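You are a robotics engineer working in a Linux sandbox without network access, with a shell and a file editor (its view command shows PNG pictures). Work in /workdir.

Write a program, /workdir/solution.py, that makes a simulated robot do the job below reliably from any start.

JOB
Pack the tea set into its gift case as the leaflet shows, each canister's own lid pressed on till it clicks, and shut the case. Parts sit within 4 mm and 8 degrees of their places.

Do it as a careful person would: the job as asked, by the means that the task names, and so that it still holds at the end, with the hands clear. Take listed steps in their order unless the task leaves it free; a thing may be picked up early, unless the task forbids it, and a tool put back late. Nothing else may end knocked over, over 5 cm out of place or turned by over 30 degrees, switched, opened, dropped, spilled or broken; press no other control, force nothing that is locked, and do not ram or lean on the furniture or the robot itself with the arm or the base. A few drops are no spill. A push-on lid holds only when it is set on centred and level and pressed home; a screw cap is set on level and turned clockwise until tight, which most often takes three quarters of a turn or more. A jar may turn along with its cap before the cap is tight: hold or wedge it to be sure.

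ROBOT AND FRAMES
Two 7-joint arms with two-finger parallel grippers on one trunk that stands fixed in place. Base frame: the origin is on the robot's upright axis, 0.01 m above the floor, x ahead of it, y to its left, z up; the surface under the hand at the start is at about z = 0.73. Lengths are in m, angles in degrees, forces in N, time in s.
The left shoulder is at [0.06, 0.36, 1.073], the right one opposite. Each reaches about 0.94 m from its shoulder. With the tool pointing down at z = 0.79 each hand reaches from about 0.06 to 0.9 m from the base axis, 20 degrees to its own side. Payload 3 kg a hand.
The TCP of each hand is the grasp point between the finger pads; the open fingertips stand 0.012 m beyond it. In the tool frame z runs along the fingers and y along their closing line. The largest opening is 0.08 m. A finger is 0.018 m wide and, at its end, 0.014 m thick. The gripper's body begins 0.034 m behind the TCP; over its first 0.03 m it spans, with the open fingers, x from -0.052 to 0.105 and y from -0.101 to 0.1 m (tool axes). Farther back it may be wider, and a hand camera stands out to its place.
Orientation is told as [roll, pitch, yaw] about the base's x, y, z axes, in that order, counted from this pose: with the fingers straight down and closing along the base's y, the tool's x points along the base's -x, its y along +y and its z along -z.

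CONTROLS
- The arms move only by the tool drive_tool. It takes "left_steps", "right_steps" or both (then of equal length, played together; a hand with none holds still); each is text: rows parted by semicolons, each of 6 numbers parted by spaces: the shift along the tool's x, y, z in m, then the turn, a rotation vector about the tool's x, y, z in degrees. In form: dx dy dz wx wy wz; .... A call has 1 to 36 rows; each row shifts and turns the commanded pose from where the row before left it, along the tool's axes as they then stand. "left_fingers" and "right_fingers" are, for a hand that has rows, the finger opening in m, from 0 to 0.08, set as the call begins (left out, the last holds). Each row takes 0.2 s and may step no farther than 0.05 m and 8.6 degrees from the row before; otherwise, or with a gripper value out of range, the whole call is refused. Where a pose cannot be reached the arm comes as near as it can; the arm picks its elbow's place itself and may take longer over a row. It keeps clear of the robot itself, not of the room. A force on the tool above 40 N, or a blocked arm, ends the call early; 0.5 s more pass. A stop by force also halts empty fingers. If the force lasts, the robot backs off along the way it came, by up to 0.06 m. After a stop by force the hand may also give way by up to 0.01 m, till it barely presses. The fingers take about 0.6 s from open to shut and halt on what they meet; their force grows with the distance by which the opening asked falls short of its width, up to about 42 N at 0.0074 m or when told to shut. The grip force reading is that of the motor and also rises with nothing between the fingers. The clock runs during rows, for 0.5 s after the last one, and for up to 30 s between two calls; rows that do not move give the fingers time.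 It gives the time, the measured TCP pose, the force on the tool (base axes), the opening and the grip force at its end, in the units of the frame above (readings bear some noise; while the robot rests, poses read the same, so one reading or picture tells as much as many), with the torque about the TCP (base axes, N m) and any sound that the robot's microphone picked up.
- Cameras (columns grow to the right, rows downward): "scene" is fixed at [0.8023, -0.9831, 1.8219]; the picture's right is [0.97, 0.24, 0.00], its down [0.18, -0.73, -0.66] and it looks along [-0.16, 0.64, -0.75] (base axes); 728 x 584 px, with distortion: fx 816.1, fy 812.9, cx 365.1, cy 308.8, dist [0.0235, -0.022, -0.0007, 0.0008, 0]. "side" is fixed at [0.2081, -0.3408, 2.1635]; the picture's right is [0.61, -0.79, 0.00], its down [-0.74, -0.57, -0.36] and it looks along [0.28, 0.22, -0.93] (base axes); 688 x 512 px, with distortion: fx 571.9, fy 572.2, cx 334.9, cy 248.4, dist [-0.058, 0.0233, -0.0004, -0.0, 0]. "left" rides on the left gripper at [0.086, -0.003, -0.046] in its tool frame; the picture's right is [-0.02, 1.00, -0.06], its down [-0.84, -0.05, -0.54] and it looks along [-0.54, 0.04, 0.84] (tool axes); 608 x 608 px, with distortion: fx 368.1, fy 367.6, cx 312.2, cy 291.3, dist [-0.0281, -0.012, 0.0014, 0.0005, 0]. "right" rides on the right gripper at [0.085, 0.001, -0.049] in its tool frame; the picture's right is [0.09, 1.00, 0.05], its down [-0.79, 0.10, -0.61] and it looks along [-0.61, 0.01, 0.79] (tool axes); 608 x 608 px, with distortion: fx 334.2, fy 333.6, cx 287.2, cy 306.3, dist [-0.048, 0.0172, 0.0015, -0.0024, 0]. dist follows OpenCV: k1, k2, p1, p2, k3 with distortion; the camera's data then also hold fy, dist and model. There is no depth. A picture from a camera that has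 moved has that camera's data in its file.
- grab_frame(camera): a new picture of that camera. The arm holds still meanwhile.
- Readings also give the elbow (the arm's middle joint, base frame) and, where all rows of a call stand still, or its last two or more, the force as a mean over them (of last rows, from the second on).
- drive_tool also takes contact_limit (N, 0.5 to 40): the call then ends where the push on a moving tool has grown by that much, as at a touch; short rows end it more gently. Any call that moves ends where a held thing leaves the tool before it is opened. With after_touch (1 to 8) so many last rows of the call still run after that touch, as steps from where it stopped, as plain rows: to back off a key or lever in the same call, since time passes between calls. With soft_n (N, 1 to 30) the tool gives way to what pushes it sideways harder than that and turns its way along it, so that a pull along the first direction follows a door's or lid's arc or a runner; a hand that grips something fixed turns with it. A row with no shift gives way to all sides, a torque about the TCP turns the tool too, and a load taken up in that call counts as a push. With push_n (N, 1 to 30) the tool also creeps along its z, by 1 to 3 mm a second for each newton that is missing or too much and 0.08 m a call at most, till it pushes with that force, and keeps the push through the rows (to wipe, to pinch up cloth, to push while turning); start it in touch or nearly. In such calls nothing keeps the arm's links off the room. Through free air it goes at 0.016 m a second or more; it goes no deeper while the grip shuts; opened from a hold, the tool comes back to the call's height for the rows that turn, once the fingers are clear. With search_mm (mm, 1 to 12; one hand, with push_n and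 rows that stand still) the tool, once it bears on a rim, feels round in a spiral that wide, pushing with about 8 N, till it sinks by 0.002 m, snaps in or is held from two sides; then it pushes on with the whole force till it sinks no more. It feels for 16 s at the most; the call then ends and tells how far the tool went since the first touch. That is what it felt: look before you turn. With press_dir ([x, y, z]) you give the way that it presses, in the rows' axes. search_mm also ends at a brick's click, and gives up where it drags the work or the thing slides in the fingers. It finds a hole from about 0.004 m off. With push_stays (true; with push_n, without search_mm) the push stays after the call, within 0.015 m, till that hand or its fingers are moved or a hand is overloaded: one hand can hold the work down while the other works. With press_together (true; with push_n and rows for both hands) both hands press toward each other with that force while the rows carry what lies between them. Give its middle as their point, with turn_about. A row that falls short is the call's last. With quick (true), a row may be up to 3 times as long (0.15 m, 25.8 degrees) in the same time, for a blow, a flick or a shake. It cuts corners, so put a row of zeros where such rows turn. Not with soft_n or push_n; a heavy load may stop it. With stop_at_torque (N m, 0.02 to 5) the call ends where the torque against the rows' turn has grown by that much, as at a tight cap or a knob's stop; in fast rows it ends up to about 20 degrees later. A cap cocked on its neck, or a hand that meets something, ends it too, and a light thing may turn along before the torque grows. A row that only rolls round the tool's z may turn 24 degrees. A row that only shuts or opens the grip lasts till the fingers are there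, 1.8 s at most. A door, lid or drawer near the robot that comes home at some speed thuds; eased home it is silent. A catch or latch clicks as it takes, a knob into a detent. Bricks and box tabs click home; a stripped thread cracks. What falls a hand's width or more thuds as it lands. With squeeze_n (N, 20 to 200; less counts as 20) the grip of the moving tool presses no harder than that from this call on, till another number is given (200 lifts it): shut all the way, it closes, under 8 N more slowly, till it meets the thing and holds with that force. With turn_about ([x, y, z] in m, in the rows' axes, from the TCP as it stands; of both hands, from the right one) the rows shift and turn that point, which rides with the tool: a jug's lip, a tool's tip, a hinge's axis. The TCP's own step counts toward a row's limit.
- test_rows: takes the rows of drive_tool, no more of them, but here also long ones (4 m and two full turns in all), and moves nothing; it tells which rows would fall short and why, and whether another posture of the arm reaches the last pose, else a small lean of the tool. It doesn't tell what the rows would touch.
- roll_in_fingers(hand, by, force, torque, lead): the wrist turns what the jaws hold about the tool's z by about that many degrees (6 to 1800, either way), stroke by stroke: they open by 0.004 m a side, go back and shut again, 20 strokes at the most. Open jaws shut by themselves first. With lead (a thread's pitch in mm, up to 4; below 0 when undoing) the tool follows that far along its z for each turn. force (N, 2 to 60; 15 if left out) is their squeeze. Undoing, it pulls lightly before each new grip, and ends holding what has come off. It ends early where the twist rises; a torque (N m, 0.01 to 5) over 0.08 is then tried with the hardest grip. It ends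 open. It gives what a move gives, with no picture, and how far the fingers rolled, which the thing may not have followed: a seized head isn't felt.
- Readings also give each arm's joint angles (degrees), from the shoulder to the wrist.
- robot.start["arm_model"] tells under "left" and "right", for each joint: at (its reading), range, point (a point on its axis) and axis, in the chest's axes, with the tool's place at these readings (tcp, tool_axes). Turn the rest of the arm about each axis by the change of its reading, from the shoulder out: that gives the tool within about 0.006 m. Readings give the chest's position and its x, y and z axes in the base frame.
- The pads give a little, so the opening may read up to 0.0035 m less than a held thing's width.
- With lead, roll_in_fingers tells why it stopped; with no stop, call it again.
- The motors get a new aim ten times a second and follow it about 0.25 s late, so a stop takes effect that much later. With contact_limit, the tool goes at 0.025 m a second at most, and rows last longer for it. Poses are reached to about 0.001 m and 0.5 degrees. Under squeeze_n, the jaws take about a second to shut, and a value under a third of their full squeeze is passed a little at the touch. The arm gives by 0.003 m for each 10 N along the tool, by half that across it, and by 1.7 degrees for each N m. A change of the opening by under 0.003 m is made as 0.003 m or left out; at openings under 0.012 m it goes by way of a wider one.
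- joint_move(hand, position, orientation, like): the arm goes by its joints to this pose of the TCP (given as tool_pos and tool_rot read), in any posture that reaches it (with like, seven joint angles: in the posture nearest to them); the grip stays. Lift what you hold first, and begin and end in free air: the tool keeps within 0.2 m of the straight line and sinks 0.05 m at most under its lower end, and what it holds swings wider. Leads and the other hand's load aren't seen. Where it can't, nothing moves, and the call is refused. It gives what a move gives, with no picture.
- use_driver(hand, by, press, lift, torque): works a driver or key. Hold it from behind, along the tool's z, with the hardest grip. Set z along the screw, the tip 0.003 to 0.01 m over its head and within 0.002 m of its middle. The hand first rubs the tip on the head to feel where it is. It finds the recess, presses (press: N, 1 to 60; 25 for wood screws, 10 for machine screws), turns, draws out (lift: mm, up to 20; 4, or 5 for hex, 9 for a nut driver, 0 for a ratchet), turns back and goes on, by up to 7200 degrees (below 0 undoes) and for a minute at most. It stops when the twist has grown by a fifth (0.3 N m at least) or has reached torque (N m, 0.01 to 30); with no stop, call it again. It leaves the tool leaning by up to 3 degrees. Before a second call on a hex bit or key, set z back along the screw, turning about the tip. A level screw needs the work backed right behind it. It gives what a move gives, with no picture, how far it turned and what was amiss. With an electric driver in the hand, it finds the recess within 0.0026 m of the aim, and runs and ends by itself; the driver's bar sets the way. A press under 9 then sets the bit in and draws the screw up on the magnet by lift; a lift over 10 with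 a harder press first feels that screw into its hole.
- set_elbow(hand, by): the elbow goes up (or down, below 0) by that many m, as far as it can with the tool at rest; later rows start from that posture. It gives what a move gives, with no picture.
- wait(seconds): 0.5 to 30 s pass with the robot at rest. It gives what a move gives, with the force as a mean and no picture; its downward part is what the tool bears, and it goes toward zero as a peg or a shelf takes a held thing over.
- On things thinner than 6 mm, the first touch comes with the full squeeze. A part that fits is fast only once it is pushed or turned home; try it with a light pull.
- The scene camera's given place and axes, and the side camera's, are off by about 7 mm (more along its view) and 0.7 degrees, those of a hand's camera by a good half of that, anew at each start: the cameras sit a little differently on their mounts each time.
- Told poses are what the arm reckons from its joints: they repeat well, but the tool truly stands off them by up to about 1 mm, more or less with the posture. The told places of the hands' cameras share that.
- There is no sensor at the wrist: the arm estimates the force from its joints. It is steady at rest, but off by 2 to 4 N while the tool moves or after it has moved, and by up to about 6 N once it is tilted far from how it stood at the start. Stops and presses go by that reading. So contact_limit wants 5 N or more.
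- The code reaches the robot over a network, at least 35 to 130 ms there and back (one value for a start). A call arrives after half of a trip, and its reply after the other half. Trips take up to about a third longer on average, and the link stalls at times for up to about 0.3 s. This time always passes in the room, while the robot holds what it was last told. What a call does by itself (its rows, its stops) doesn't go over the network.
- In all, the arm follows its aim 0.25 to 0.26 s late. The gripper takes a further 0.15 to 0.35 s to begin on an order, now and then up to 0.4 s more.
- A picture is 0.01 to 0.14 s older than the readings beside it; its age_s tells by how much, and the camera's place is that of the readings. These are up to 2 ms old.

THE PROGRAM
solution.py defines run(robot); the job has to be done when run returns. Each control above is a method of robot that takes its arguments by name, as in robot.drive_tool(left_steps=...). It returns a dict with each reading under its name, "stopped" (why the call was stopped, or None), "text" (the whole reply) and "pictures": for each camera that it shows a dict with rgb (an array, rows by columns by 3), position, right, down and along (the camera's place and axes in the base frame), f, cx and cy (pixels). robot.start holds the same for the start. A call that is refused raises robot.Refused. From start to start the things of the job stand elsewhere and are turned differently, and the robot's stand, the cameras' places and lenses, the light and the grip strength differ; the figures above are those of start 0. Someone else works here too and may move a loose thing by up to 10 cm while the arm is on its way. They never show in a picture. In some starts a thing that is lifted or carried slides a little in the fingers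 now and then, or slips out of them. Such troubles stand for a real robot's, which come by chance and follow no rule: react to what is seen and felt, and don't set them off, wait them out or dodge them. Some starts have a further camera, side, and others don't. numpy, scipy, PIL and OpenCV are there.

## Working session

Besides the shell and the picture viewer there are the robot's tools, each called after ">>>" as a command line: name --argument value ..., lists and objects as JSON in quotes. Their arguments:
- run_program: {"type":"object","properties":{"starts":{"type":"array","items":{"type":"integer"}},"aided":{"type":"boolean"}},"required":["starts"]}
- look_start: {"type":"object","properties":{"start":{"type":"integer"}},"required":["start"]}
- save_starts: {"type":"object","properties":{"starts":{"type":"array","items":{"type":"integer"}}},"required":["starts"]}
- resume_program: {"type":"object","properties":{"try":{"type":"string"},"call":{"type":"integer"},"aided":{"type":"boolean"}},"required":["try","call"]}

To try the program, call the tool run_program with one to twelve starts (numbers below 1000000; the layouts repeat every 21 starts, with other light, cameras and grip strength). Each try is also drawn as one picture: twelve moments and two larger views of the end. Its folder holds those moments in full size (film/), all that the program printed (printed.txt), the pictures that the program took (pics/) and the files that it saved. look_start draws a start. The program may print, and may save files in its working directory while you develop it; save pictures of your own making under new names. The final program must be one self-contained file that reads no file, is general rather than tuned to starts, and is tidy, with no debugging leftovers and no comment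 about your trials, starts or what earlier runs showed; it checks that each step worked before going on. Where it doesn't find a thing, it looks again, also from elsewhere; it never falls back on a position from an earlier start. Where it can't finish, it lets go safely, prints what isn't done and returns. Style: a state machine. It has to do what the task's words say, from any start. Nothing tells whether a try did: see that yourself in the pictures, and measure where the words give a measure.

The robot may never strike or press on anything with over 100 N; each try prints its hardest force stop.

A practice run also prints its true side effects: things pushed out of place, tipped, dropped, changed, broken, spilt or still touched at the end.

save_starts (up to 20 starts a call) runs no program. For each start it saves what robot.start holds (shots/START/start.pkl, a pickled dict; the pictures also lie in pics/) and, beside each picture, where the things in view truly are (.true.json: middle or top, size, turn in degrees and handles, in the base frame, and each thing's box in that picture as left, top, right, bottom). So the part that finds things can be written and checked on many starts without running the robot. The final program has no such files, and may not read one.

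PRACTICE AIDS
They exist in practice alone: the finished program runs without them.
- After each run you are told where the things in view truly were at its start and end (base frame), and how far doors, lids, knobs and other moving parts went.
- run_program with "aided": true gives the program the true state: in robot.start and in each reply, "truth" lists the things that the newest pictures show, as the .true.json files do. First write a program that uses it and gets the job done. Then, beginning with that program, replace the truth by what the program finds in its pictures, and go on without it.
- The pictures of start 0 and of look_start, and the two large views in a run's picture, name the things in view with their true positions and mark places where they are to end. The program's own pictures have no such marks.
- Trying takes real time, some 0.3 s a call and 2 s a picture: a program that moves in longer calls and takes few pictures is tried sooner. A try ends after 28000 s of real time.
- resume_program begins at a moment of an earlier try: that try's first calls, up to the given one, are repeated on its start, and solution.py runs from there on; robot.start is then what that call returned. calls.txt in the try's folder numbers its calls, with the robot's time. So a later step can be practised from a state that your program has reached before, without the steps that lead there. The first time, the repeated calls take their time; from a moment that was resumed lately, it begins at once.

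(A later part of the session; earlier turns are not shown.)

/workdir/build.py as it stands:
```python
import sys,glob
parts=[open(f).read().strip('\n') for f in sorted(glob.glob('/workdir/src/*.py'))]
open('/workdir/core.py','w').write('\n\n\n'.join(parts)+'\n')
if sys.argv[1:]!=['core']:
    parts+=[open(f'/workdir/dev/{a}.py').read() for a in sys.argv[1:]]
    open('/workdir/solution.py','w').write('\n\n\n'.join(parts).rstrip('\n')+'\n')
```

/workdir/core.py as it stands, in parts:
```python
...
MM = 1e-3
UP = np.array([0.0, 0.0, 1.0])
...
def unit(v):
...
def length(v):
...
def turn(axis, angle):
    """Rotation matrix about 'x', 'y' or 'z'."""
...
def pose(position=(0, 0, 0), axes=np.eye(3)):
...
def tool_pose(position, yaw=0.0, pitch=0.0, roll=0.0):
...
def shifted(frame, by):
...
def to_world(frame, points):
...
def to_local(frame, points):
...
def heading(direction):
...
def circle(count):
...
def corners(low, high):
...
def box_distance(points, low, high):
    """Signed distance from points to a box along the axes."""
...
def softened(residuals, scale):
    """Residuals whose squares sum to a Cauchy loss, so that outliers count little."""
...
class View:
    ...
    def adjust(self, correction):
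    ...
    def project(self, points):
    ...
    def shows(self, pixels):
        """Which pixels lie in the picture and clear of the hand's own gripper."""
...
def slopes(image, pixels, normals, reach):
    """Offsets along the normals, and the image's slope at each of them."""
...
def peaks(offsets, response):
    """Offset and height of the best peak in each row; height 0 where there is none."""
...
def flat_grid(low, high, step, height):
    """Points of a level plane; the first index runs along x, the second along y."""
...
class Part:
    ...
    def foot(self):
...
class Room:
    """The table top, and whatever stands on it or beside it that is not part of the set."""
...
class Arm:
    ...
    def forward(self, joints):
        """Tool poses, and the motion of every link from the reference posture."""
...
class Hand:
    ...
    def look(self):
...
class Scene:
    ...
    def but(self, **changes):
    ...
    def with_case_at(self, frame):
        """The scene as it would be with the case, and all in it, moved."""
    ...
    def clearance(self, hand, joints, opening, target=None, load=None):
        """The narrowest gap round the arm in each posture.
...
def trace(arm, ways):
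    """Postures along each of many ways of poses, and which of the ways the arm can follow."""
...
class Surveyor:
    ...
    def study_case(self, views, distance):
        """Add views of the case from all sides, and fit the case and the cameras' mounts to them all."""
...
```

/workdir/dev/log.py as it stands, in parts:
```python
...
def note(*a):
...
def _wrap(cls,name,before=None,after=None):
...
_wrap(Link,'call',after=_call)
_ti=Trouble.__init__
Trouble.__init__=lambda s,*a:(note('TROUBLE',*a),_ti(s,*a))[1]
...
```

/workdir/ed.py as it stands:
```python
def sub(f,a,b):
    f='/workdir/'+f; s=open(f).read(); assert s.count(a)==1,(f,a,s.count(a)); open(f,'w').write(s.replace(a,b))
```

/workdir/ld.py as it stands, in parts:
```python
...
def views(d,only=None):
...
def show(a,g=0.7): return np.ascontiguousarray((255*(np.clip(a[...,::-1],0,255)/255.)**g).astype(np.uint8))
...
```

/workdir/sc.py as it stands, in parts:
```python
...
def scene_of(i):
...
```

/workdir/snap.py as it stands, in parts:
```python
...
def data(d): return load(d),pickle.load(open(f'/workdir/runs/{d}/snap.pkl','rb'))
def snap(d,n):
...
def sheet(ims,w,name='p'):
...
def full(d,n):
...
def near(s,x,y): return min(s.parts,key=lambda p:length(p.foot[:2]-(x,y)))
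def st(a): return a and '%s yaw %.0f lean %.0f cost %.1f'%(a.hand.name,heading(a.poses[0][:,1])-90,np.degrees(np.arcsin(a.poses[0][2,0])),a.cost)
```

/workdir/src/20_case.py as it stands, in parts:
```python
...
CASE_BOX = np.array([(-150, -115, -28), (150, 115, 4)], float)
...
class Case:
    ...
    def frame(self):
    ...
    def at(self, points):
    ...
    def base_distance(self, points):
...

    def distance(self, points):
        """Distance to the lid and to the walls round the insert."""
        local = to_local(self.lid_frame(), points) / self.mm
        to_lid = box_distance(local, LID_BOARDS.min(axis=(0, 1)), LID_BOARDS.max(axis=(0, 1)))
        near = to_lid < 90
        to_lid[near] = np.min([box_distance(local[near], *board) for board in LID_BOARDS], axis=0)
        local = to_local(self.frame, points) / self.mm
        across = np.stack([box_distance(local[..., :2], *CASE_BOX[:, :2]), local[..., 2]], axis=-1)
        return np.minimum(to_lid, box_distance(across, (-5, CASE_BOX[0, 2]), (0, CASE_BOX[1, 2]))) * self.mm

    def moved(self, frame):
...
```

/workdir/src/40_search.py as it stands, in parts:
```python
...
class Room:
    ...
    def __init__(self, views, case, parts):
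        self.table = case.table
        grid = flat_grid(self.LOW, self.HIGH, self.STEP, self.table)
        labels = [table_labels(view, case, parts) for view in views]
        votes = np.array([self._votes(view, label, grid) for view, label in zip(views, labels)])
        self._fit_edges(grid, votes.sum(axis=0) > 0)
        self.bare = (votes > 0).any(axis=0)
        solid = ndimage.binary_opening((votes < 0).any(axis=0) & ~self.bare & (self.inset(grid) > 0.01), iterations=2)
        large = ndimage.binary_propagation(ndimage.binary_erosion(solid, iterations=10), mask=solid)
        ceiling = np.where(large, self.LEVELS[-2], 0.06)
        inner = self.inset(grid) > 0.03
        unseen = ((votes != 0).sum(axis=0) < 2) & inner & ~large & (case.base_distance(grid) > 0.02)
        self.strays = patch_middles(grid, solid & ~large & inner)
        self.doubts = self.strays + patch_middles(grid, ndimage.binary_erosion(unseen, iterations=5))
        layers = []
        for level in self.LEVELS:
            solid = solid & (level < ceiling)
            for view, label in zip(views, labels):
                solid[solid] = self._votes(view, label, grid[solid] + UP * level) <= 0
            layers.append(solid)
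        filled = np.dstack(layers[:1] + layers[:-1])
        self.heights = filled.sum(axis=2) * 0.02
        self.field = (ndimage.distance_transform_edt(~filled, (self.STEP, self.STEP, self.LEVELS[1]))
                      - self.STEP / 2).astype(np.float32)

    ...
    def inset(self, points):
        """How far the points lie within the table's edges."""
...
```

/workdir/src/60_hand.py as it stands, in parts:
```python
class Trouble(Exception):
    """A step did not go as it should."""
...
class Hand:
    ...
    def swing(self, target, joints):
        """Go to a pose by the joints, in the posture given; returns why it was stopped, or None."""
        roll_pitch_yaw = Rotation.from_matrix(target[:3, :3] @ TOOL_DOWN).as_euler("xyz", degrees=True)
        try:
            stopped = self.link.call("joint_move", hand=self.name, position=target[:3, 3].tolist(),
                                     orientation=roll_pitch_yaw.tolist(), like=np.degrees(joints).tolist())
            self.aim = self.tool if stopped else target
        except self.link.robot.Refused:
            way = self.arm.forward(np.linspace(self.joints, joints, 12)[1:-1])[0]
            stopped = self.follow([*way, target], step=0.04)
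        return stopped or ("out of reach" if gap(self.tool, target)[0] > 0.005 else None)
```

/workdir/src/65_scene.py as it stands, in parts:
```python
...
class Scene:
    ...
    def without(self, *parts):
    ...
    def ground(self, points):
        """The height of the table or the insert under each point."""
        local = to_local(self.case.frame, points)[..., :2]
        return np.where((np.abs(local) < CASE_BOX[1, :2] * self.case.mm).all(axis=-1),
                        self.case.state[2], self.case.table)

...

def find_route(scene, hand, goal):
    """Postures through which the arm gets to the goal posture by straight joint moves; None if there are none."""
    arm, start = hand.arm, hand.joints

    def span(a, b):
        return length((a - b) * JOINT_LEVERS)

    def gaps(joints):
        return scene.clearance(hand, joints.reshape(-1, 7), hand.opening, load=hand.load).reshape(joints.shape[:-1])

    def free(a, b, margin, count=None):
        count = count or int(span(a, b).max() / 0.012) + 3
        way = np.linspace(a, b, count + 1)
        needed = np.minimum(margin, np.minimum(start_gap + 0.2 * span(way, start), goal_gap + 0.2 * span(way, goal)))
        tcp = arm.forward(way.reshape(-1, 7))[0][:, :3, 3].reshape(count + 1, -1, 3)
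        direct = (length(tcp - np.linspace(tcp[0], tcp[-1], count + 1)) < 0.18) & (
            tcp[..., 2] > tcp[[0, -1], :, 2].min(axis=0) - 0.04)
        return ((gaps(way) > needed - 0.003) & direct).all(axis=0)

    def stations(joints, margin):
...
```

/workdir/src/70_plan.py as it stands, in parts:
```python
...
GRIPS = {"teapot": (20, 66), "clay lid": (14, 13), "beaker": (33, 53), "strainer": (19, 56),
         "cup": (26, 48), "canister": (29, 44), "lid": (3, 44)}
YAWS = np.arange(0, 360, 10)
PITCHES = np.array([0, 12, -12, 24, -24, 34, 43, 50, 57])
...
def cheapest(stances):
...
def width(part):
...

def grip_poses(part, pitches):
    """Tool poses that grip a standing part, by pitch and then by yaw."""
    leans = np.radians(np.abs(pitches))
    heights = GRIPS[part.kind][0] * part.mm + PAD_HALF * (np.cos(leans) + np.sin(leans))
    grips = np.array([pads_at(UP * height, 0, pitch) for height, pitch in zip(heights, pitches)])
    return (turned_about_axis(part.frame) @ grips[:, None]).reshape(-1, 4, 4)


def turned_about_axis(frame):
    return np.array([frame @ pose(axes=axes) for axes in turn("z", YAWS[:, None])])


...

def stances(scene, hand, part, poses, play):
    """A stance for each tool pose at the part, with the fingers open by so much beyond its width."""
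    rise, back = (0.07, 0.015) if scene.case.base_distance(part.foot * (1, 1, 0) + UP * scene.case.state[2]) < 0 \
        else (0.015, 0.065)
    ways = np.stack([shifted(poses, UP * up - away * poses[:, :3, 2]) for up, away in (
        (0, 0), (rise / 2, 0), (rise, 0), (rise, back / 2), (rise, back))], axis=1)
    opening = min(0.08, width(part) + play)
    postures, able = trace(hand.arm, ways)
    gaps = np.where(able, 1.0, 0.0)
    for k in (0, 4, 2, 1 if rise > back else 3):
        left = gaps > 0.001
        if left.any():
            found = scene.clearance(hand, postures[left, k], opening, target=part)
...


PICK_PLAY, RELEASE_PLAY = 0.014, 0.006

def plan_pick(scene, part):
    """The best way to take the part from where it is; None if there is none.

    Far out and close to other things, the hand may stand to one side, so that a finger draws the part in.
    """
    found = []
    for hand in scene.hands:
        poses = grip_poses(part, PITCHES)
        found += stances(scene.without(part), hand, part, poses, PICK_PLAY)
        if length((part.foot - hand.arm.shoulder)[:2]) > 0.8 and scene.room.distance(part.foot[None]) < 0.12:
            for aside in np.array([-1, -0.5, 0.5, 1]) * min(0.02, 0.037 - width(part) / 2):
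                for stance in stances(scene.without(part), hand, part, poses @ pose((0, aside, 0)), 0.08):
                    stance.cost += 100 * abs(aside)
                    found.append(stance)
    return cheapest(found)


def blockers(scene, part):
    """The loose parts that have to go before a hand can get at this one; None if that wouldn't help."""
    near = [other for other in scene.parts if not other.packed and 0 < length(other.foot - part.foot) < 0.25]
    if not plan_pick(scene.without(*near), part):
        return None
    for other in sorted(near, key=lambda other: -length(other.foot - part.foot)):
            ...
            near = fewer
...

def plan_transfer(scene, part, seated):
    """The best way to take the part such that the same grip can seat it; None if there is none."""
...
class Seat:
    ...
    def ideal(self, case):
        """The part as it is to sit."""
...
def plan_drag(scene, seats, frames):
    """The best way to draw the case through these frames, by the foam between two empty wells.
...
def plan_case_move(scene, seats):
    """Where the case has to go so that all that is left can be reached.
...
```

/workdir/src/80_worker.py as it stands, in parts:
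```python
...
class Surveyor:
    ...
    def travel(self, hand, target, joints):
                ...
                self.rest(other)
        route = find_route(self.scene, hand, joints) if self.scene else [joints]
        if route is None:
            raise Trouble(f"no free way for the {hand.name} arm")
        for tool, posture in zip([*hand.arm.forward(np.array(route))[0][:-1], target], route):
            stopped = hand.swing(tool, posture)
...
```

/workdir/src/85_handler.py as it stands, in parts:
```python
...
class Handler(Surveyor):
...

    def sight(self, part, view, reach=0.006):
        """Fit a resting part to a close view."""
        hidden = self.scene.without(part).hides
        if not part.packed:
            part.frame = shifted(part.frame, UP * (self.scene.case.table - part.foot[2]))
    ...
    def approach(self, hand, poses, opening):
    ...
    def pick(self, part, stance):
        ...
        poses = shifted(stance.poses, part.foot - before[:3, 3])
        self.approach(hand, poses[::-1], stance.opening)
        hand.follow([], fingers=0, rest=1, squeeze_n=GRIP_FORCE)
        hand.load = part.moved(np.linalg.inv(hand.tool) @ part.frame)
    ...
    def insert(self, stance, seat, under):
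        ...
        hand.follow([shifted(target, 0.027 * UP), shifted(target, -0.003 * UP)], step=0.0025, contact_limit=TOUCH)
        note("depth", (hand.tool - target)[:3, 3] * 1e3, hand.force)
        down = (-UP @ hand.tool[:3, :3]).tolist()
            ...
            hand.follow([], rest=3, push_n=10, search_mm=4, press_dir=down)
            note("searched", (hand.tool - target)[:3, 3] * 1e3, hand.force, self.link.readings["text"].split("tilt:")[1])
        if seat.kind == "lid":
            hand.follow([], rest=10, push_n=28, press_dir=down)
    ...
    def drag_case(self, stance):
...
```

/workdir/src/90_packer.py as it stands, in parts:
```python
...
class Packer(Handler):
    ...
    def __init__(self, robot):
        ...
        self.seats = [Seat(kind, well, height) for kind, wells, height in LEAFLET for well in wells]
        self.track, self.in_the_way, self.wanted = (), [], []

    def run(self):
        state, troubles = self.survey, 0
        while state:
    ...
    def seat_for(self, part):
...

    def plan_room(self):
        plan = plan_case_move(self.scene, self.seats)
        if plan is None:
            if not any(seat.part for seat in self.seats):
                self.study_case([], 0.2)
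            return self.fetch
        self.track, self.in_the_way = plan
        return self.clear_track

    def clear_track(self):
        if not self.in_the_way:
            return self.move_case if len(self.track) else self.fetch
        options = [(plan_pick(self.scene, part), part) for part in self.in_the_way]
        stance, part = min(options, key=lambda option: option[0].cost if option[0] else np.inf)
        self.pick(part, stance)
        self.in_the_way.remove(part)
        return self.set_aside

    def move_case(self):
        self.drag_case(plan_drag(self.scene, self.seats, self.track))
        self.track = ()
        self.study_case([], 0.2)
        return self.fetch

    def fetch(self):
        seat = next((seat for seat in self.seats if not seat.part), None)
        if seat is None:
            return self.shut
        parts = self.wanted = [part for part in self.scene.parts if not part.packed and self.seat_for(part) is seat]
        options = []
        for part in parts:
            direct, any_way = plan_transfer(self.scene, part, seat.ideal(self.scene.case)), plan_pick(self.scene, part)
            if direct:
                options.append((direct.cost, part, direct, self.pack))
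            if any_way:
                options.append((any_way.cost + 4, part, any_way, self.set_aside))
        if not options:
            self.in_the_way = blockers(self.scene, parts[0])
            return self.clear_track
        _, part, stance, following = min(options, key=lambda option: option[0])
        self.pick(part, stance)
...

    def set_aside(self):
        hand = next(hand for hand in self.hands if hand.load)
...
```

View /workdir/view/p.png

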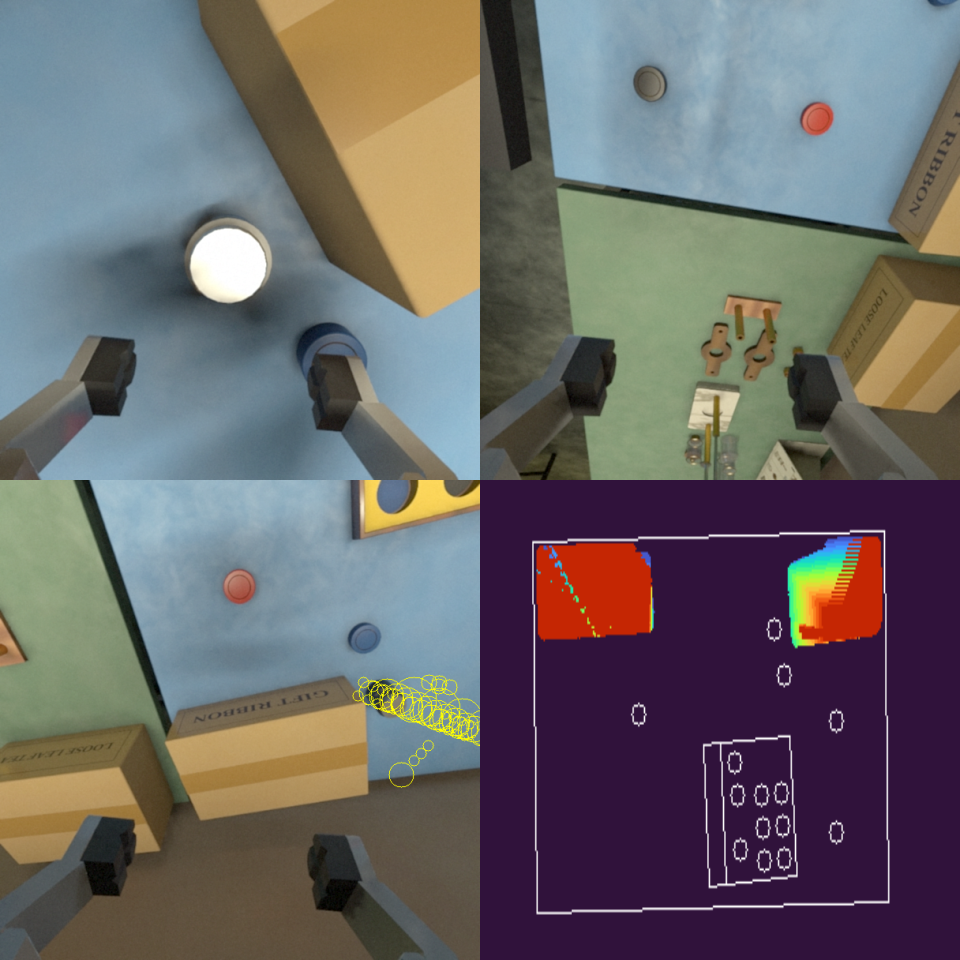

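```bash
cd /workdir && cat > t1.py <<'E'
from snap import *
import sc,sys
def sviews(s):
    V,M,log=views(s.dir)
    for h in s.hands: vars(M[h.name]).update(vars(h.mount))
    V=list(V.values())
    for v in V: v.adjust(v.mount.correction)
    return V
if __name__=='__main__':
  ims=[]
  for i in (9,2,0,5,7,11):
    s=sc.scene_of(i); V=sviews(s)
    P=to_world(s.room.frame,[s.room.half[0]-.15,-s.room.half[1]+.3,.05])
    W=sorted([v for v in V if v.shows(v.project(P))],key=lambda v:length(v.eye-P))
    print(i,len(W),[round(length(v.eye-P),2) for v in W],s.room.half,heading(s.room.frame[:,0]))
    g=flat_grid(Room.LOW,Room.HIGH,Room.STEP,s.room.table); m=s.room.heights>0; e=g[m&~ndimage.binary_erosion(m)]
    for v in W[:2]:
        im=show(v.rgb)
        for u in v.project(e): cv2.circle(im,u.round().astype(int).tolist(),0,(0,0,255))
        c=v.project(P); ims.append(cv2.warpAffine(im,np.array([[-1,0,160+round(c[0])],[0,-1,160+round(c[1])]],float),(320,320)))
  sheet(ims,4)
E
python3 t1.py; sed -n '/^def sviews/,/return V/p' t1.py >> snap.py
```

```text
9 4 [np.float64(0.44), np.float64(0.54), np.float64(0.6), np.float64(0.68)] [0.4252 0.6229] -4.085609436035156
2 9 [np.float64(0.46), np.float64(0.47), np.float64(0.48), np.float64(0.48), np.float64(0.55), np.float64(0.56), np.float64(0.6), np.float64(0.74), np.float64(0.77)] [0.4256 0.6207] 0.9877595901489258
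0 5 [np.float64(0.44), np.float64(0.54), np.float64(0.61), np.float64(0.72), np.float64(0.74)] [0.4328 0.6231] -1.684722900390625
5 6 [np.float64(0.43), np.float64(0.53), np.float64(0.58), np.float64(0.61), np.float64(0.67), np.float64(0.71)] [0.4254 0.6232] 1.397179841995239
7 6 [np.float64(0.44), np.float64(0.55), np.float64(0.61), np.float64(0.62), np.float64(0.7), np.float64(0.77)] [0.4238 0.6213] -0.5906600952148436
11 9 [np.float64(0.53), np.float64(0.57), np.float64(0.58), np.float64(0.59), np.float64(0.6), np.float64(0.63), np.float64(0.66), np.float64(0.67), np.float64(0.76)] [0.4244 0.6218] 10.66457462310791
```

View /workdir/view/p.png

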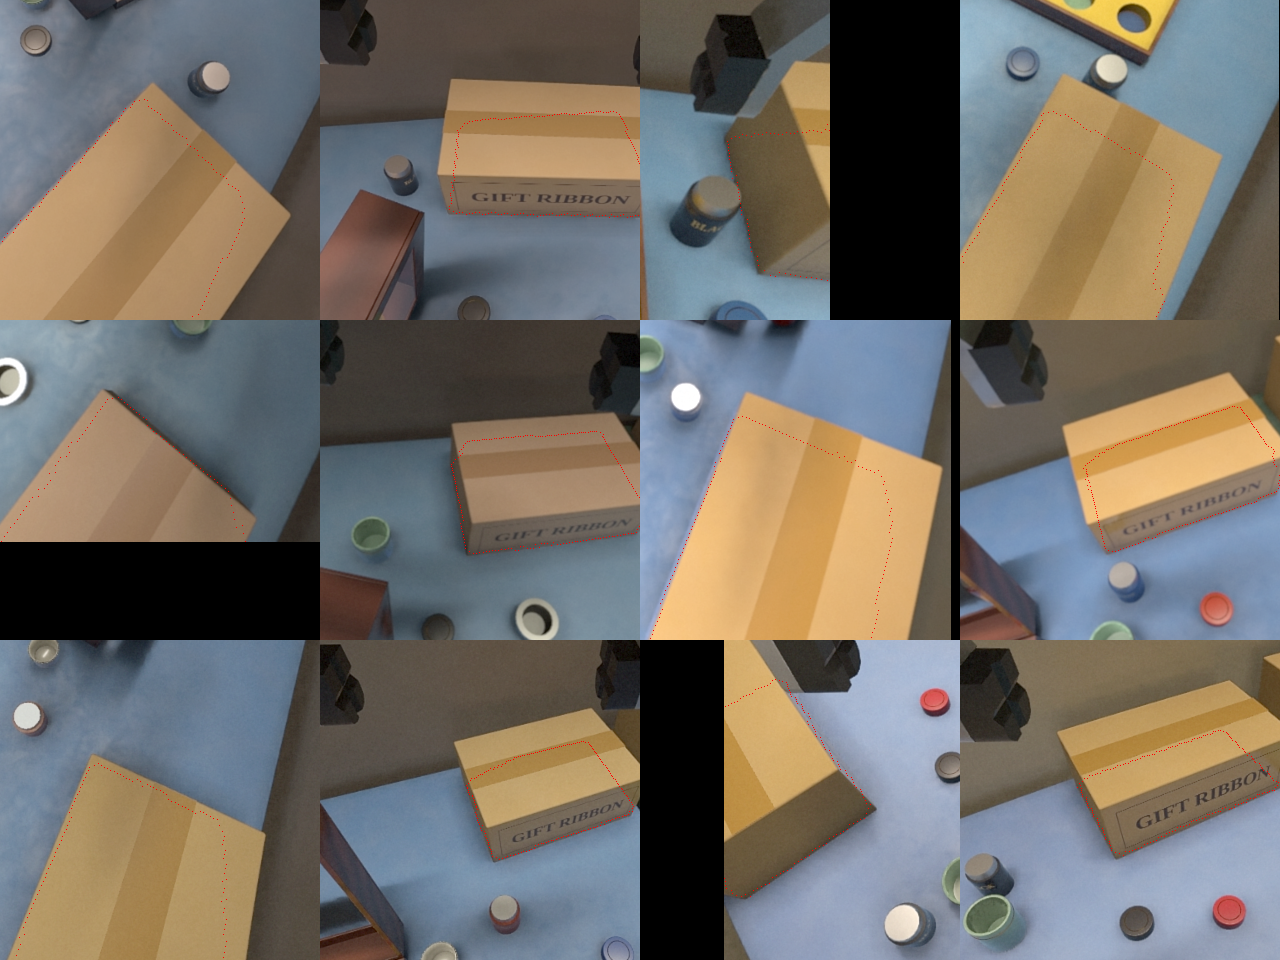

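```bash
cd /workdir && cat > t2.py <<'E'
from snap import *
import sc,sys,time
def box_edges(count):
    ends = corners((-1,)*3,(1,)*3)
    lines = [(a, b) for a, b in itertools.combinations(ends, 2) if (a != b).sum() == 1]
    return np.vstack([np.linspace(a,b,count+2)[1:-1] for a,b in lines]), np.repeat([unit(b-a) for a,b in lines],count,axis=0)
def fit_block(cells,views,hidden):
    table=cells[0,2]
    (x,y),(w,d),yaw=cv2.minAreaRect(cells[:,:2].astype(np.float32))
    local,along=box_edges(20)
    def place(state):
        frame=pose((*state[:2],table+state[5]),turn('z',state[2])); return frame,to_world(frame,local*state[3:])
    def match(state,reach):
        frame,points=place(state); out=[]
        for view in views:
            eye=to_local(frame,view.eye)/state[3:]
            pixels,normals=view.normals(points,along@frame[:3,:3].T)
            seen=view.shows(pixels)&((np.abs(local)==1)&(local*eye>1)).any(axis=1)&~hidden(view.eye,points)
            if seen.any():
                offsets,slope=slopes(view.lifted,pixels[seen],normals[seen],reach)
                offset,strength=peaks(offsets,length(slope))
                out.append((view,seen,pixels[seen]+normals[seen]*offset[:,None],normals[seen],strength**2/(strength**2+(3*view.faint)**2)))
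        return out
    def misses(state):
        points=place(state)[1]
        return np.concatenate([((v.project(points[s])-p)*n).sum(1) for v,s,p,n,_ in matches])
    sc_=[(np.concatenate([m[4] for m in match(np.array([x,y,yaw,w/2,d/2,h/2]),5)]).mean(),h) for h in np.arange(.04,.3,.015)]
    state=np.array([x,y,yaw,w/2,d/2,max(sc_)[1]/2]); s0=state.copy()
    for reach in (20,10,5,2.5):
        matches=match(state,reach); trust=np.concatenate([m[4] for m in matches])
        state=least_squares(lambda s:np.sqrt(trust)*softened(misses(s),.3*reach),state,method='lm').x
    return state,s0,trust@(np.abs(misses(state))<1.5)/len(trust)
for i in range(20):
    s=sc.scene_of(i); V=sviews(s); g=flat_grid(Room.LOW,Room.HIGH,Room.STEP,s.room.table)
    lab,n=ndimage.label(s.room.heights>0)
    for k in range(1,n+1):
        c=g[lab==k]
        if len(c)<400: continue
        t=time.time(); st_,s0,sh=fit_block(c,V,s.case.hides)
        F=pose((*st_[:2],0),turn('z',st_[2])); C=to_local(s.room.frame,to_world(F,corners(-st_[3:],st_[3:])))
        F0=pose((*s0[:2],0),turn('z',s0[2])); C0=to_local(s.room.frame,to_world(F0,corners(-s0[3:],s0[3:])))
        j=(C@[-1,1,0]).argmax()
        if st_[1]<0: print(i,'%.2f'%sh,(st_[3:]*2e3).round(),'yaw %.1f'%((st_[2]-heading(s.room.frame[:,0])+45)%90-45),(C[j,:2]*1e3).round(),((C-C0)[j,:2]*1e3).round(),'%.1fs'%(time.time()-t))
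        else: print('    leaflet %.2f'%sh,end='')
E
python3 t2.py
```

```text
0 0.76 [285. 185. 102.] yaw 0.5 [ 180. -288.] [-0. -0.] 0.3s
    leaflet 0.45    leaflet 0.461 0.74 [196. 322. 110.] yaw 2.9 [ 191. -261.] [-1. -2.] 0.3s
2 0.78 [187. 308. 102.] yaw 4.4 [ 165. -290.] [-0. -1.] 0.4s
    leaflet 0.453 0.79 [283. 188. 113.] yaw -2.5 [ 211. -317.] [5. 2.] 0.3s
    leaflet 0.254 0.73 [211. 306. 103.] yaw 4.0 [ 185. -298.] [-0. -2.] 0.3s
    leaflet 0.535 0.68 [209. 308. 104.] yaw 0.1 [ 176. -260.] [-1. -1.] 0.6s
    leaflet 0.456 0.79 [302. 190. 100.] yaw -0.0 [ 213. -288.] [-0.  0.] 0.3s
    leaflet 0.587 0.74 [201. 281. 109.] yaw 2.6 [ 171. -313.] [-4. -3.] 0.3s
    leaflet 0.50    leaflet 0.598 0.72 [207. 280. 114.] yaw -1.8 [ 205. -239.] [1. 1.] 0.4s
9 0.72 [315. 189. 106.] yaw -8.1 [ 213. -264.] [40.  2.] 0.5s
    leaflet 0.5110 0.70 [283. 196. 114.] yaw -0.0 [ 213. -297.] [-1.  1.] 0.3s
    leaflet 0.28    leaflet 0.4611 0.80 [191. 321. 113.] yaw -0.1 [ 211. -278.] [0. 1.] 0.5s
12 0.73 [300. 195. 104.] yaw 1.5 [ 171. -274.] [-3. -4.] 0.4s
    leaflet 0.48    leaflet 0.5913 0.71 [311. 192. 101.] yaw 0.2 [ 210. -281.] [-11.  -1.] 0.3s
14 0.44 [235. 393.   1.] yaw 9.4 [ 176. -287.] [ -8. -28.] 0.5s
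    leaflet 0.5715 0.15 [324. 245.  54.] yaw -1.7 [ 179. -288.] [ 12. -12.] 0.5s
    leaflet 0.4716 0.53 [184. 330. 114.] yaw 10.5 [ 168. -286.] [-1.  0.] 0.5s
    leaflet 0.46    leaflet 0.4417 0.67 [192. 315. 116.] yaw 1.8 [ 214. -267.] [-2. -3.] 0.3s
18 0.68 [301. 202. 112.] yaw -4.1 [ 209. -291.] [19.  3.] 0.3s
    leaflet 0.44    leaflet 0.3719 0.66 [210. 293. 109.] yaw -0.3 [ 205. -292.] [ 3. -0.] 0.3s
```

```bash
cd /workdir && sed -i '/^for i in range(20)/,$d' t2.py && cp t2.py block.py && cat > t1.py <<'E'
from block import *
np.set_printoptions(precision=1)
s=sc.scene_of(9); V=sviews(s); g=flat_grid(Room.LOW,Room.HIGH,Room.STEP,s.room.table)
c=g[(s.room.heights>0)&(g[...,1]<0)]
b,_,_=fit_block(c,V,s.case.hides); F=pose((*b[:2],s.room.table+b[5]),turn('z',b[2]))
p=near(s,.938,-.21); print(p.foot*1e3,s.case.mm,to_world(F,corners(-b[3:],b[3:]))[::2]*1e3,box_distance(to_local(F,p.foot),-b[3:],b[3:]),s.room.distance(p.foot[None])*1e3)
old=s.room.distance
def exact(P): return np.minimum(box_distance(to_local(F,P),-b[3:],b[3:]),(s.room.half-to_local(s.room.frame,P)[...,:2]).min(-1))
s=s.but(parts=[]).with_case_at(shifted(s.case.frame,(5,0,0)))
for name,f in(('carved',old),('exact',exact)):
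  s.room.distance=f
  for h in s.hands:
    C=list(itertools.product(range(0,360,5),(-57,-50,-43,-34,34,43,50,57,64),(-15,-8,0,8,15),(-.014,0,.014)))
    T=np.array([tool_pose(p.at((0,0,42)),y,pt,r)@pose((0,a,-.003)) for y,pt,r,a in C])
    q,ok=trace(h.arm,T[:,None])
    if not ok.any(): print(h.name,'none'); continue
    cl=s.clearance(h,q[ok,0],.08,target=p); C=np.array(C)[ok]
    for r in (0,8,15):
      for a in(0,.014):
        m=np.flatnonzero((abs(C[:,2])==r)&(abs(C[:,3])==a)); k=m[cl[m].argmax()]
        print(name,h.name,C[k]*(1,1,1,1e3),'%.1f'%(cl[k]*1e3),np.degrees(q[ok,0][k]))
E
python3 t1.py
```

```text
[ 938.3 -209.8  733.2] 0.0009917498130682344 [[ 988.7 -619.   733.1]
 [ 804.1 -579.   733.1]
 [1055.3 -311.5  733.1]
 [ 870.7 -271.5  733.1]] 0.07462114696610739 [72.9]
left none
carved right [155.  64.   0.   0.] -4.9 [ 29.4  95.5 -54.8  36.3 -18.   20.1 -88.9]
carved right [150.  64.   0.  14.] 2.9 [ 31.6  92.2 -51.6  41.9 -24.   23.1 -83.6]
carved right [150.  57.  -8.   0.] -7.8 [ 27.6  91.7 -46.1  39.7 -12.8  15.2 -99.1]
carved right [155.  64.   8.  14.] 6.0 [ 28.8  92.8 -47.1  35.4 -28.1  31.  -86.1]
carved right [140.  57. -15.   0.] -4.7 [ 28.   92.6 -47.7  38.4 -13.3  17.4 -91.7]
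carved right [130.  57. -15.  14.] 8.5 [ 28.   90.5 -43.1  38.  -22.7  28.2 -81.5]
left none
exact right [155.  64.   0.   0.] -6.2 [ 29.4  95.5 -54.8  36.3 -18.   20.1 -88.9]
exact right [150.  64.   0.  14.] 0.3 [ 31.6  92.2 -51.6  41.9 -24.   23.1 -83.6]
exact right [165.  64.   8.   0.] -10.5 [ 30.   95.3 -55.5  37.8 -18.1  18.1 -92.5]
exact right [140.  64.  -8.  14.] 4.6 [ 31.4  92.7 -51.7  40.7 -23.7  25.  -79.3]
exact right [140.  57. -15.   0.] -5.6 [ 28.   92.6 -47.7  38.4 -13.3  17.4 -91.7]
exact right [130.  57. -15.  14.] 8.1 [ 28.   90.5 -43.1  38.  -22.7  28.2 -81.5]
```

```bash
cd /workdir && cat > t1.py <<'E'
from block import *
np.set_printoptions(precision=1)
s=sc.scene_of(9); V=sviews(s); g=flat_grid(Room.LOW,Room.HIGH,Room.STEP,s.room.table)
c=g[(s.room.heights>0)&(g[...,1]<0)]
b,_,_=fit_block(c,V,s.case.hides); F=pose((*b[:2],s.room.table+b[5]),turn('z',b[2]))
p=near(s,.938,-.21)
def exact(P): return np.minimum(box_distance(to_local(F,P),-b[3:],b[3:]),(s.room.half-to_local(s.room.frame,P)[...,:2]).min(-1))
s=s.but(parts=[]).with_case_at(shifted(s.case.frame,(5,0,0))); s.room.distance=exact
h=s.hands[1]; rng=np.random.default_rng(0)
for zmax,rmax,amax,pmax in((42,0,.016,65),(42,5,.016,65),(47,5,.016,65),(47,8,.016,65),(54,5,.019,65),(47,0,.016,80),(47,5,.016,80)):
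    C=rng.uniform((110,35,-rmax,0,zmax-3),(190,pmax,rmax+1e-9,amax,zmax),(4000,5))
    T=np.array([pose(p.at((0,0,z)),turn('z',y)@turn('x',r))@tool_pose((0,0,0),0,pt)@pose((0,a,-.003)) for y,pt,r,a,z in C])
    q,ok=trace(h.arm,T[:,None]); cl=s.clearance(h,q[ok,0],.08,target=p); k=cl.argmax()
    print(zmax,rmax,amax,pmax,C[ok][k]*(1,1,1,1e3,1),'%.1f'%(cl[k]*1e3),(cl>.002).sum(),np.degrees(q[ok,0][k]))
E
python3 t1.py
```

```text
42 0 0.016 65 [147.9  65.    0.   12.5  40.8] 3.2 4 [ 29.9  93.6 -50.5  37.  -25.7  28.  -82.1]
42 5 0.016 65 [145.3  64.3  -2.   14.5  40.4] 7.2 4 [ 29.3  93.5 -48.8  35.8 -26.   30.4 -80.2]
47 5 0.016 65 [143.1  63.   -4.1  13.9  45.5] 9.1 12 [ 28.8  92.5 -46.5  35.3 -26.1  32.  -79.5]
47 8 0.016 65 [143.2  62.8  -4.9  12.6  45.7] 9.4 25 [ 28.6  92.8 -46.7  34.8 -25.4  31.7 -79.3]
54 5 0.019 65 [142.3  63.4  -4.7  13.2  53.3] 10.3 32 [ 29.5  91.3 -46.3  36.7 -27.1  32.5 -78.1]
47 0 0.016 80 [146.   67.    0.   12.5  46.8] 7.0 25 [ 30.1  93.8 -50.8  35.7 -27.9  31.2 -79.3]
47 5 0.016 80 [143.4  62.6  -3.   14.5  44.7] 8.4 26 [ 28.5  92.3 -45.7  35.1 -26.4  32.4 -80.9]
```

```bash
cd /workdir
python3 - <<'E'
from ed import sub
# room corners
sub('src/40_search.py','''        self.bare = (votes > 0).any(axis=0)
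        solid = ndimage.binary_opening((votes < 0).any(axis=0) & ~self.bare & (self.inset(grid) > 0.01), iterations=2)
''','''        covered = ~(votes > 0).any(axis=0) & (self.inset(grid) > 0.01)
        solid = ndimage.binary_erosion(covered & (votes < 0).any(axis=0), iterations=2)
        solid = ndimage.binary_dilation(solid, np.ones((3, 3)), iterations=3, mask=covered)
''')
sub('src/40_search.py','''                      - self.STEP / 2).astype''','''                      - 0.8 * self.STEP).astype''')
# routes
sub('src/65_scene.py','''def find_route(scene, hand, goal):
    """Postures through which the arm gets to the goal posture by straight joint moves; None if there are none."""
    arm, start = hand.arm, hand.joints
''','''def find_route(scene, hand, start, goal):
    """Postures through which straight joint moves lead from start to goal; None if there are none."""
    arm = hand.arm
''')
sub('src/65_scene.py','''        tcp = arm.forward(way.reshape(-1, 7))[0][:, :3, 3].reshape(count + 1, -1, 3)
        direct = (length(tcp - np.linspace(tcp[0], tcp[-1], count + 1)) < 0.18) & (
            tcp[..., 2] > tcp[[0, -1], :, 2].min(axis=0) - 0.04)
        return ((gaps(way) > needed - 0.003) & direct).all(axis=0)
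''','''        return (gaps(way) > needed - 0.003).all(axis=0)
''')
sub('src/80_worker.py','''        route = find_route(self.scene, hand, joints) if self.scene else [joints]
        if route is None:
            raise Trouble(f"no free way for the {hand.name} arm")
''','''        route = find_route(self.scene, hand, hand.joints, joints) if self.scene else [joints]
        if route is None:
            legs = [find_route(self.scene, hand, *ends)
                    for ends in ((hand.joints, hand.rest_joints), (hand.rest_joints, joints))]
            if None in legs:
                raise Trouble(f"no free way for the {hand.name} arm")
            route = legs[0] + legs[1]
''')
sub('src/60_hand.py','''        """Go to a pose by the joints, in the posture given; returns why it was stopped, or None."""
''','''        """Go to a pose by the joints, in the posture given; returns why it was stopped, or None.

        A wide swing is made in halves, since the robot would choose a way of its own for it.
        """
        halfway = (self.joints + joints) / 2
        middle = self.arm.forward(halfway[None])[0][0]
        straight = (self.tool + target) / 2
        if length((middle - straight)[:3, 3]) > 0.045 or middle[2, :3] @ unit(straight[2, :3]) < 0.97:
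            stopped = self.swing(middle, halfway)
            if stopped:
                return stopped
''')
# awkward grips
sub('src/70_plan.py','''def grip_poses(part, pitches):''','''def grip_poses(part, pitches, yaws=YAWS):''')
sub('src/70_plan.py','''(turned_about_axis(part.frame) @''','''(turned_about_axis(part.frame, yaws) @''')
sub('src/70_plan.py','''def turned_about_axis(frame):
    return np.array([frame @ pose(axes=axes) for axes in turn("z", YAWS[:, None])])''','''def turned_about_axis(frame, yaws=YAWS):
    return np.array([frame @ pose(axes=axes) for axes in turn("z", yaws[:, None])])''')
sub('src/70_plan.py','''def stances(scene, hand, part, poses, play):
    """A stance for each tool pose at the part, with the fingers open by so much beyond its width."""
    rise, back = (0.07, 0.015) if scene.case.base_distance(part.foot * (1, 1, 0) + UP * scene.case.state[2]) < 0 \\
        else (0.015, 0.065)
''','''def stances(scene, hand, part, poses, play, from_above=False):
    """A stance for each tool pose at the part, with the fingers open by so much beyond its width."""
    rise, back = (0.07, 0.015) if from_above or scene.case.under(part.foot) else (0.015, 0.065)
''')
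sub('src/20_case.py','''    def distance(self, points):
        """Distance to the lid''','''    def under(self, points):
        """Whether the case lies under each point."""
        return (np.abs(to_local(self.frame, points)[..., :2]) < CASE_BOX[1, :2] * self.mm).all(axis=-1)

    def distance(self, points):
        """Distance to the lid''')
sub('src/65_scene.py','''        local = to_local(self.case.frame, points)[..., :2]
        return np.where((np.abs(local) < CASE_BOX[1, :2] * self.case.mm).all(axis=-1),
                        self.case.state[2], self.case.table)''','''        return np.where(self.case.under(points), self.case.state[2], self.case.table)''')
s=open('src/70_plan.py').read(); a=s.index('def plan_pick'); b=s.index('def blockers')
s=s[:a]+'''def plan_pick(scene, part):
    """The best way to take the part from where it is; None if there is none."""
    rest = scene.without(part)
    return (cheapest(stance for hand in scene.hands
                     for stance in stances(rest, hand, part, grip_poses(part, PITCHES), PICK_PLAY))
            or cheapest(stance for hand in scene.hands for stance in long_reaches(rest, hand, part)))


def long_reaches(scene, hand, part):
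    """Stances for a part far out: the hand lies flat and stands to one side, so that a finger draws it in."""
    outward = (part.foot - hand.arm.shoulder) @ part.frame[:3, :3]
    if 0.78 < length(outward[:2]) < 0.96:
        poses = grip_poses(part, np.array([50, 57, 63, 69]), heading(-outward) + np.arange(-50, 51, 2.5))
        poses = shifted(poses, UP * min(6, 0.2 * (part.shape.height - GRIPS[part.kind][0])) * MM)
        for aside in np.array([-1, -0.7, 0, 0.7, 1]) * min(0.02, 0.037 - width(part) / 2):
            for from_above in (False, True):
                for stance in stances(scene, hand, part, poses @ pose((0, aside, 0)), 0.08, from_above):
                    stance.cost += 1 + 50 * abs(aside)
                    yield stance


'''+s[b:]
open('src/70_plan.py','w').write(s)
E
python3 build.py core; cat > t1.py <<'E'
from snap import *
import sc,time
s=sc.scene_of(9); V=sviews(s); s.room=Room(V,s.case,s.parts)
p=near(s,.938,-.21)
s2=s.but(parts=[]).with_case_at(shifted(s.case.frame,(5,0,0)))
t=time.time(); a=plan_pick(s2,p); print(st(a),time.time()-t)
L=[x for x in long_reaches(s2,s.hands[1],p) if np.isfinite(x.cost)]
for x in L: print(st(x),(x.poses[1]-x.poses[0])[2,3].round(3),(to_local(x.poses[0],p.foot)[1]*1e3).round())
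s=full('016_start2',374); r=sc.scene_of(2); s.room=Room(sviews(r),r.case,r.parts)
print(s.clearance(s.hand,np.radians(data('016_start2')[0][375][2]['right_joint angles'])[None],.06,target=near(s,.855,-.09)),st(plan_pick(s,near(s,.855,-.09))))
E
python3 t1.py
```

```text
right yaw -213 lean 63 cost 5.7 0.24401473999023438
right yaw -213 lean 57 cost 6.6 0.015 -11.0
right yaw -213 lean 63 cost 5.7 0.015 -11.0
right yaw -213 lean 69 cost 6.0 0.015 -11.0
right yaw -210 lean 69 cost 6.3 0.015 -11.0
right yaw -213 lean 57 cost 6.6 0.07 -11.0
right yaw -213 lean 63 cost 5.7 0.07 -11.0
right yaw -213 lean 69 cost 6.0 0.07 -11.0
right yaw -210 lean 69 cost 6.3 0.07 -11.0
right yaw -215 lean 57 cost 6.0 0.015 -15.0
right yaw -215 lean 63 cost 5.9 0.015 -15.0
right yaw -213 lean 63 cost 6.0 0.015 -15.0
right yaw -215 lean 69 cost 6.1 0.015 -15.0
right yaw -213 lean 69 cost 6.3 0.015 -15.0
right yaw -210 lean 69 cost 6.9 0.015 -15.0
right yaw -215 lean 57 cost 6.0 0.07 -15.0
right yaw -215 lean 63 cost 5.9 0.07 -15.0
right yaw -213 lean 63 cost 6.0 0.07 -15.0
right yaw -215 lean 69 cost 6.1 0.07 -15.0
right yaw -213 lean 69 cost 6.3 0.07 -15.0
right yaw -210 lean 69 cost 6.9 0.07 -15.0
[-0.0015] right yaw -220 lean 34 cost 2.5
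```

```bash
cd /workdir && python3 - <<'E'
from ed import sub
s=open('src/90_packer.py').read(); a=s.index('    def plan_room'); b=s.index('    def set_aside')
s=s[:a]+'''    def plan_room(self):
        self.track, self.in_the_way = plan_case_move(self.scene, self.seats) or ((), [])
        return self.choose

    def choose(self):
        if self.in_the_way:
            return self.clear_away
        if len(self.track):
            return self.move_case
        if not self.case_known:
            self.study_case([], 0.2)
            self.case_known = True
        return self.shut if all(seat.part for seat in self.seats) else self.fetch

    def make_room(self, parts):
        """Note what has to be cleared away to get at one of these parts."""
        for part in parts:
            others = [other for other in blockers(self.scene, part) if other not in self.in_the_way]
            if others:
                self.in_the_way += others
                self.wanted.append(part)
                return self.choose
        raise Trouble(f"no hand can get at the {parts[0]}")

    def clear_away(self):
        options = [(stance, part) for part in self.in_the_way for stance in [plan_pick(self.scene, part)] if stance]
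        if not options:
            return self.make_room(self.in_the_way)
        stance, part = min(options, key=lambda option: option[0].cost)
        self.pick(part, stance)
        self.in_the_way.remove(part)
        return self.set_aside

    def move_case(self):
        self.case_known = False
        self.drag_case(plan_drag(self.scene, self.seats, self.track))
        self.track = ()
        return self.choose

    def fetch(self):
        seat = next(seat for seat in self.seats if not seat.part)
        parts = [part for part in self.scene.parts if not part.packed and self.seat_for(part) is seat]
        options, self.wanted = [], []
        for part in parts:
            direct, any_way = plan_transfer(self.scene, part, seat.ideal(self.scene.case)), plan_pick(self.scene, part)
            if direct:
                options.append((direct.cost, part, direct, self.pack))
            if any_way:
                options.append((any_way.cost + 4, part, any_way, self.set_aside))
        if not options:
            return self.make_room(parts)
        _, part, stance, following = min(options, key=lambda option: option[0])
        self.pick(part, stance)
        return following

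'''+s[b:]
s=s.replace('return self.clear_track','return self.choose').replace('''        self.track, self.in_the_way, self.wanted = (), [], []

    def run''','''        self.track, self.in_the_way, self.wanted = (), [], []
        self.case_known = False

    def run''')
open('src/90_packer.py','w').write(s)
sub('src/70_plan.py','''this one; None if that wouldn't help."""''','''this one; none if that wouldn't help."""''')
sub('src/70_plan.py','''    if not plan_pick(scene.without(*near), part):
        return None''','''    if not plan_pick(scene.without(*near), part):
        return []''')
sub('src/85_handler.py',''', hand.force, self.link.readings["text"].split("tilt:")[1])
        if seat''',''', hand.force, self.link.readings["text"].split("]]")[-1])
        if seat''')
sub('src/85_handler.py',''', hand.force, self.link.readings["text"].split("tilt:")[1])''',''', hand.force)''')
sub('src/85_handler.py','''        self.approach(hand, poses[::-1], stance.opening)
''','''        tips = stance.poses[1][2, 3] - 0.015
        share = np.clip((part.at(UP * part.shape.height)[2] + 0.006 - tips) / (poses[2] - poses[1])[2, 3], 0, 1)
        self.approach(hand, [poses[2], poses[1] + share * (poses[2] - poses[1])], stance.opening)
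        nearer = part.moved(part.frame)
        self.sight(nearer, hand.look(), self.scene.without(part))
        if length(nearer.foot - part.foot) > 0.003:
            raise Trouble(f"the {part} has moved")
        self.approach(hand, [hand.aim, *poses[1::-1]], stance.opening)
''')
sub('src/85_handler.py','''    def sight(self, part, view, reach=0.006):
        """Fit a resting part to a close view."""
        hidden = self.scene.without(part).hides
''','''    def sight(self, part, view, others=None, reach=0.006):
        """Fit a resting part to a close view."""
        hidden = (others or self.scene.without(part)).hides
''')
sub('dev/log.py',"_ti=Trouble.__init__","""_wrap(Surveyor,'find_parts',after=lambda r,c,fr,s,views:note('STOCK',len(s.scene.parts),'views',len(views),[(t['name'],t['centre'],t['tilt']) for t in s.link.readings.get('truth',[]) if t['tilt']>5 or t['centre'][2]<.7]))
_ti=Trouble.__init__""")
E
cat > rep.py <<'E'
import sys,glob,re,numpy as np
for d in sorted(glob.glob(f'/workdir/runs/{sys.argv[1]}*'),key=lambda d:(d.split('_')[0],int(re.findall(r'start(\d+)',d)[0]))):
    L=open(d+'/out.txt').read().split('\n'); out=[]; pick=''; ls=-9; snaps=0
    for l in L:
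        w=l.split()
        if len(w)<2: continue
        v=lambda:np.array(re.findall(r'\[(.*?)\]',l)[0].split(),float); l=re.sub(' +',' ',l)
        if w[1]=='PICK': pick=' <'+re.sub(r'\[.*\] ','',l.split('PICK ')[1])+'>'; continue
        if w[1] in('==','fit','case','calib','grip','INSERT','SETDOWN','pressed'): continue
        if w[1]=='depth' and abs(v()[2])<(2.6 if re.search('(red|black|blue) lid',pick) else 1.5): continue
        if w[1]=='sits' and np.abs(v()).max()<2.5 and float(w[-1])<3.5: continue
        if 'None heard: snap' in l: snaps+=1; continue
        if w[1]=='~SLID':
            n=int(w[0]); same=n-ls<5 and np.abs(v()-lv).max()<2; ls=n; lv=v()
            if same: continue
        out.append(l[:260].replace('; the commanded pose is now the measured one','').replace(' heard: None','')+(pick if w[1] in('depth','sits','TROUBLE') else ''))
    print('---',d.split('/')[-1],'snaps',snaps,[l for l in L if '==' in l][-1]); print('\n'.join(out))
E
python3 build.py log rec
```

```text
(no output)
```

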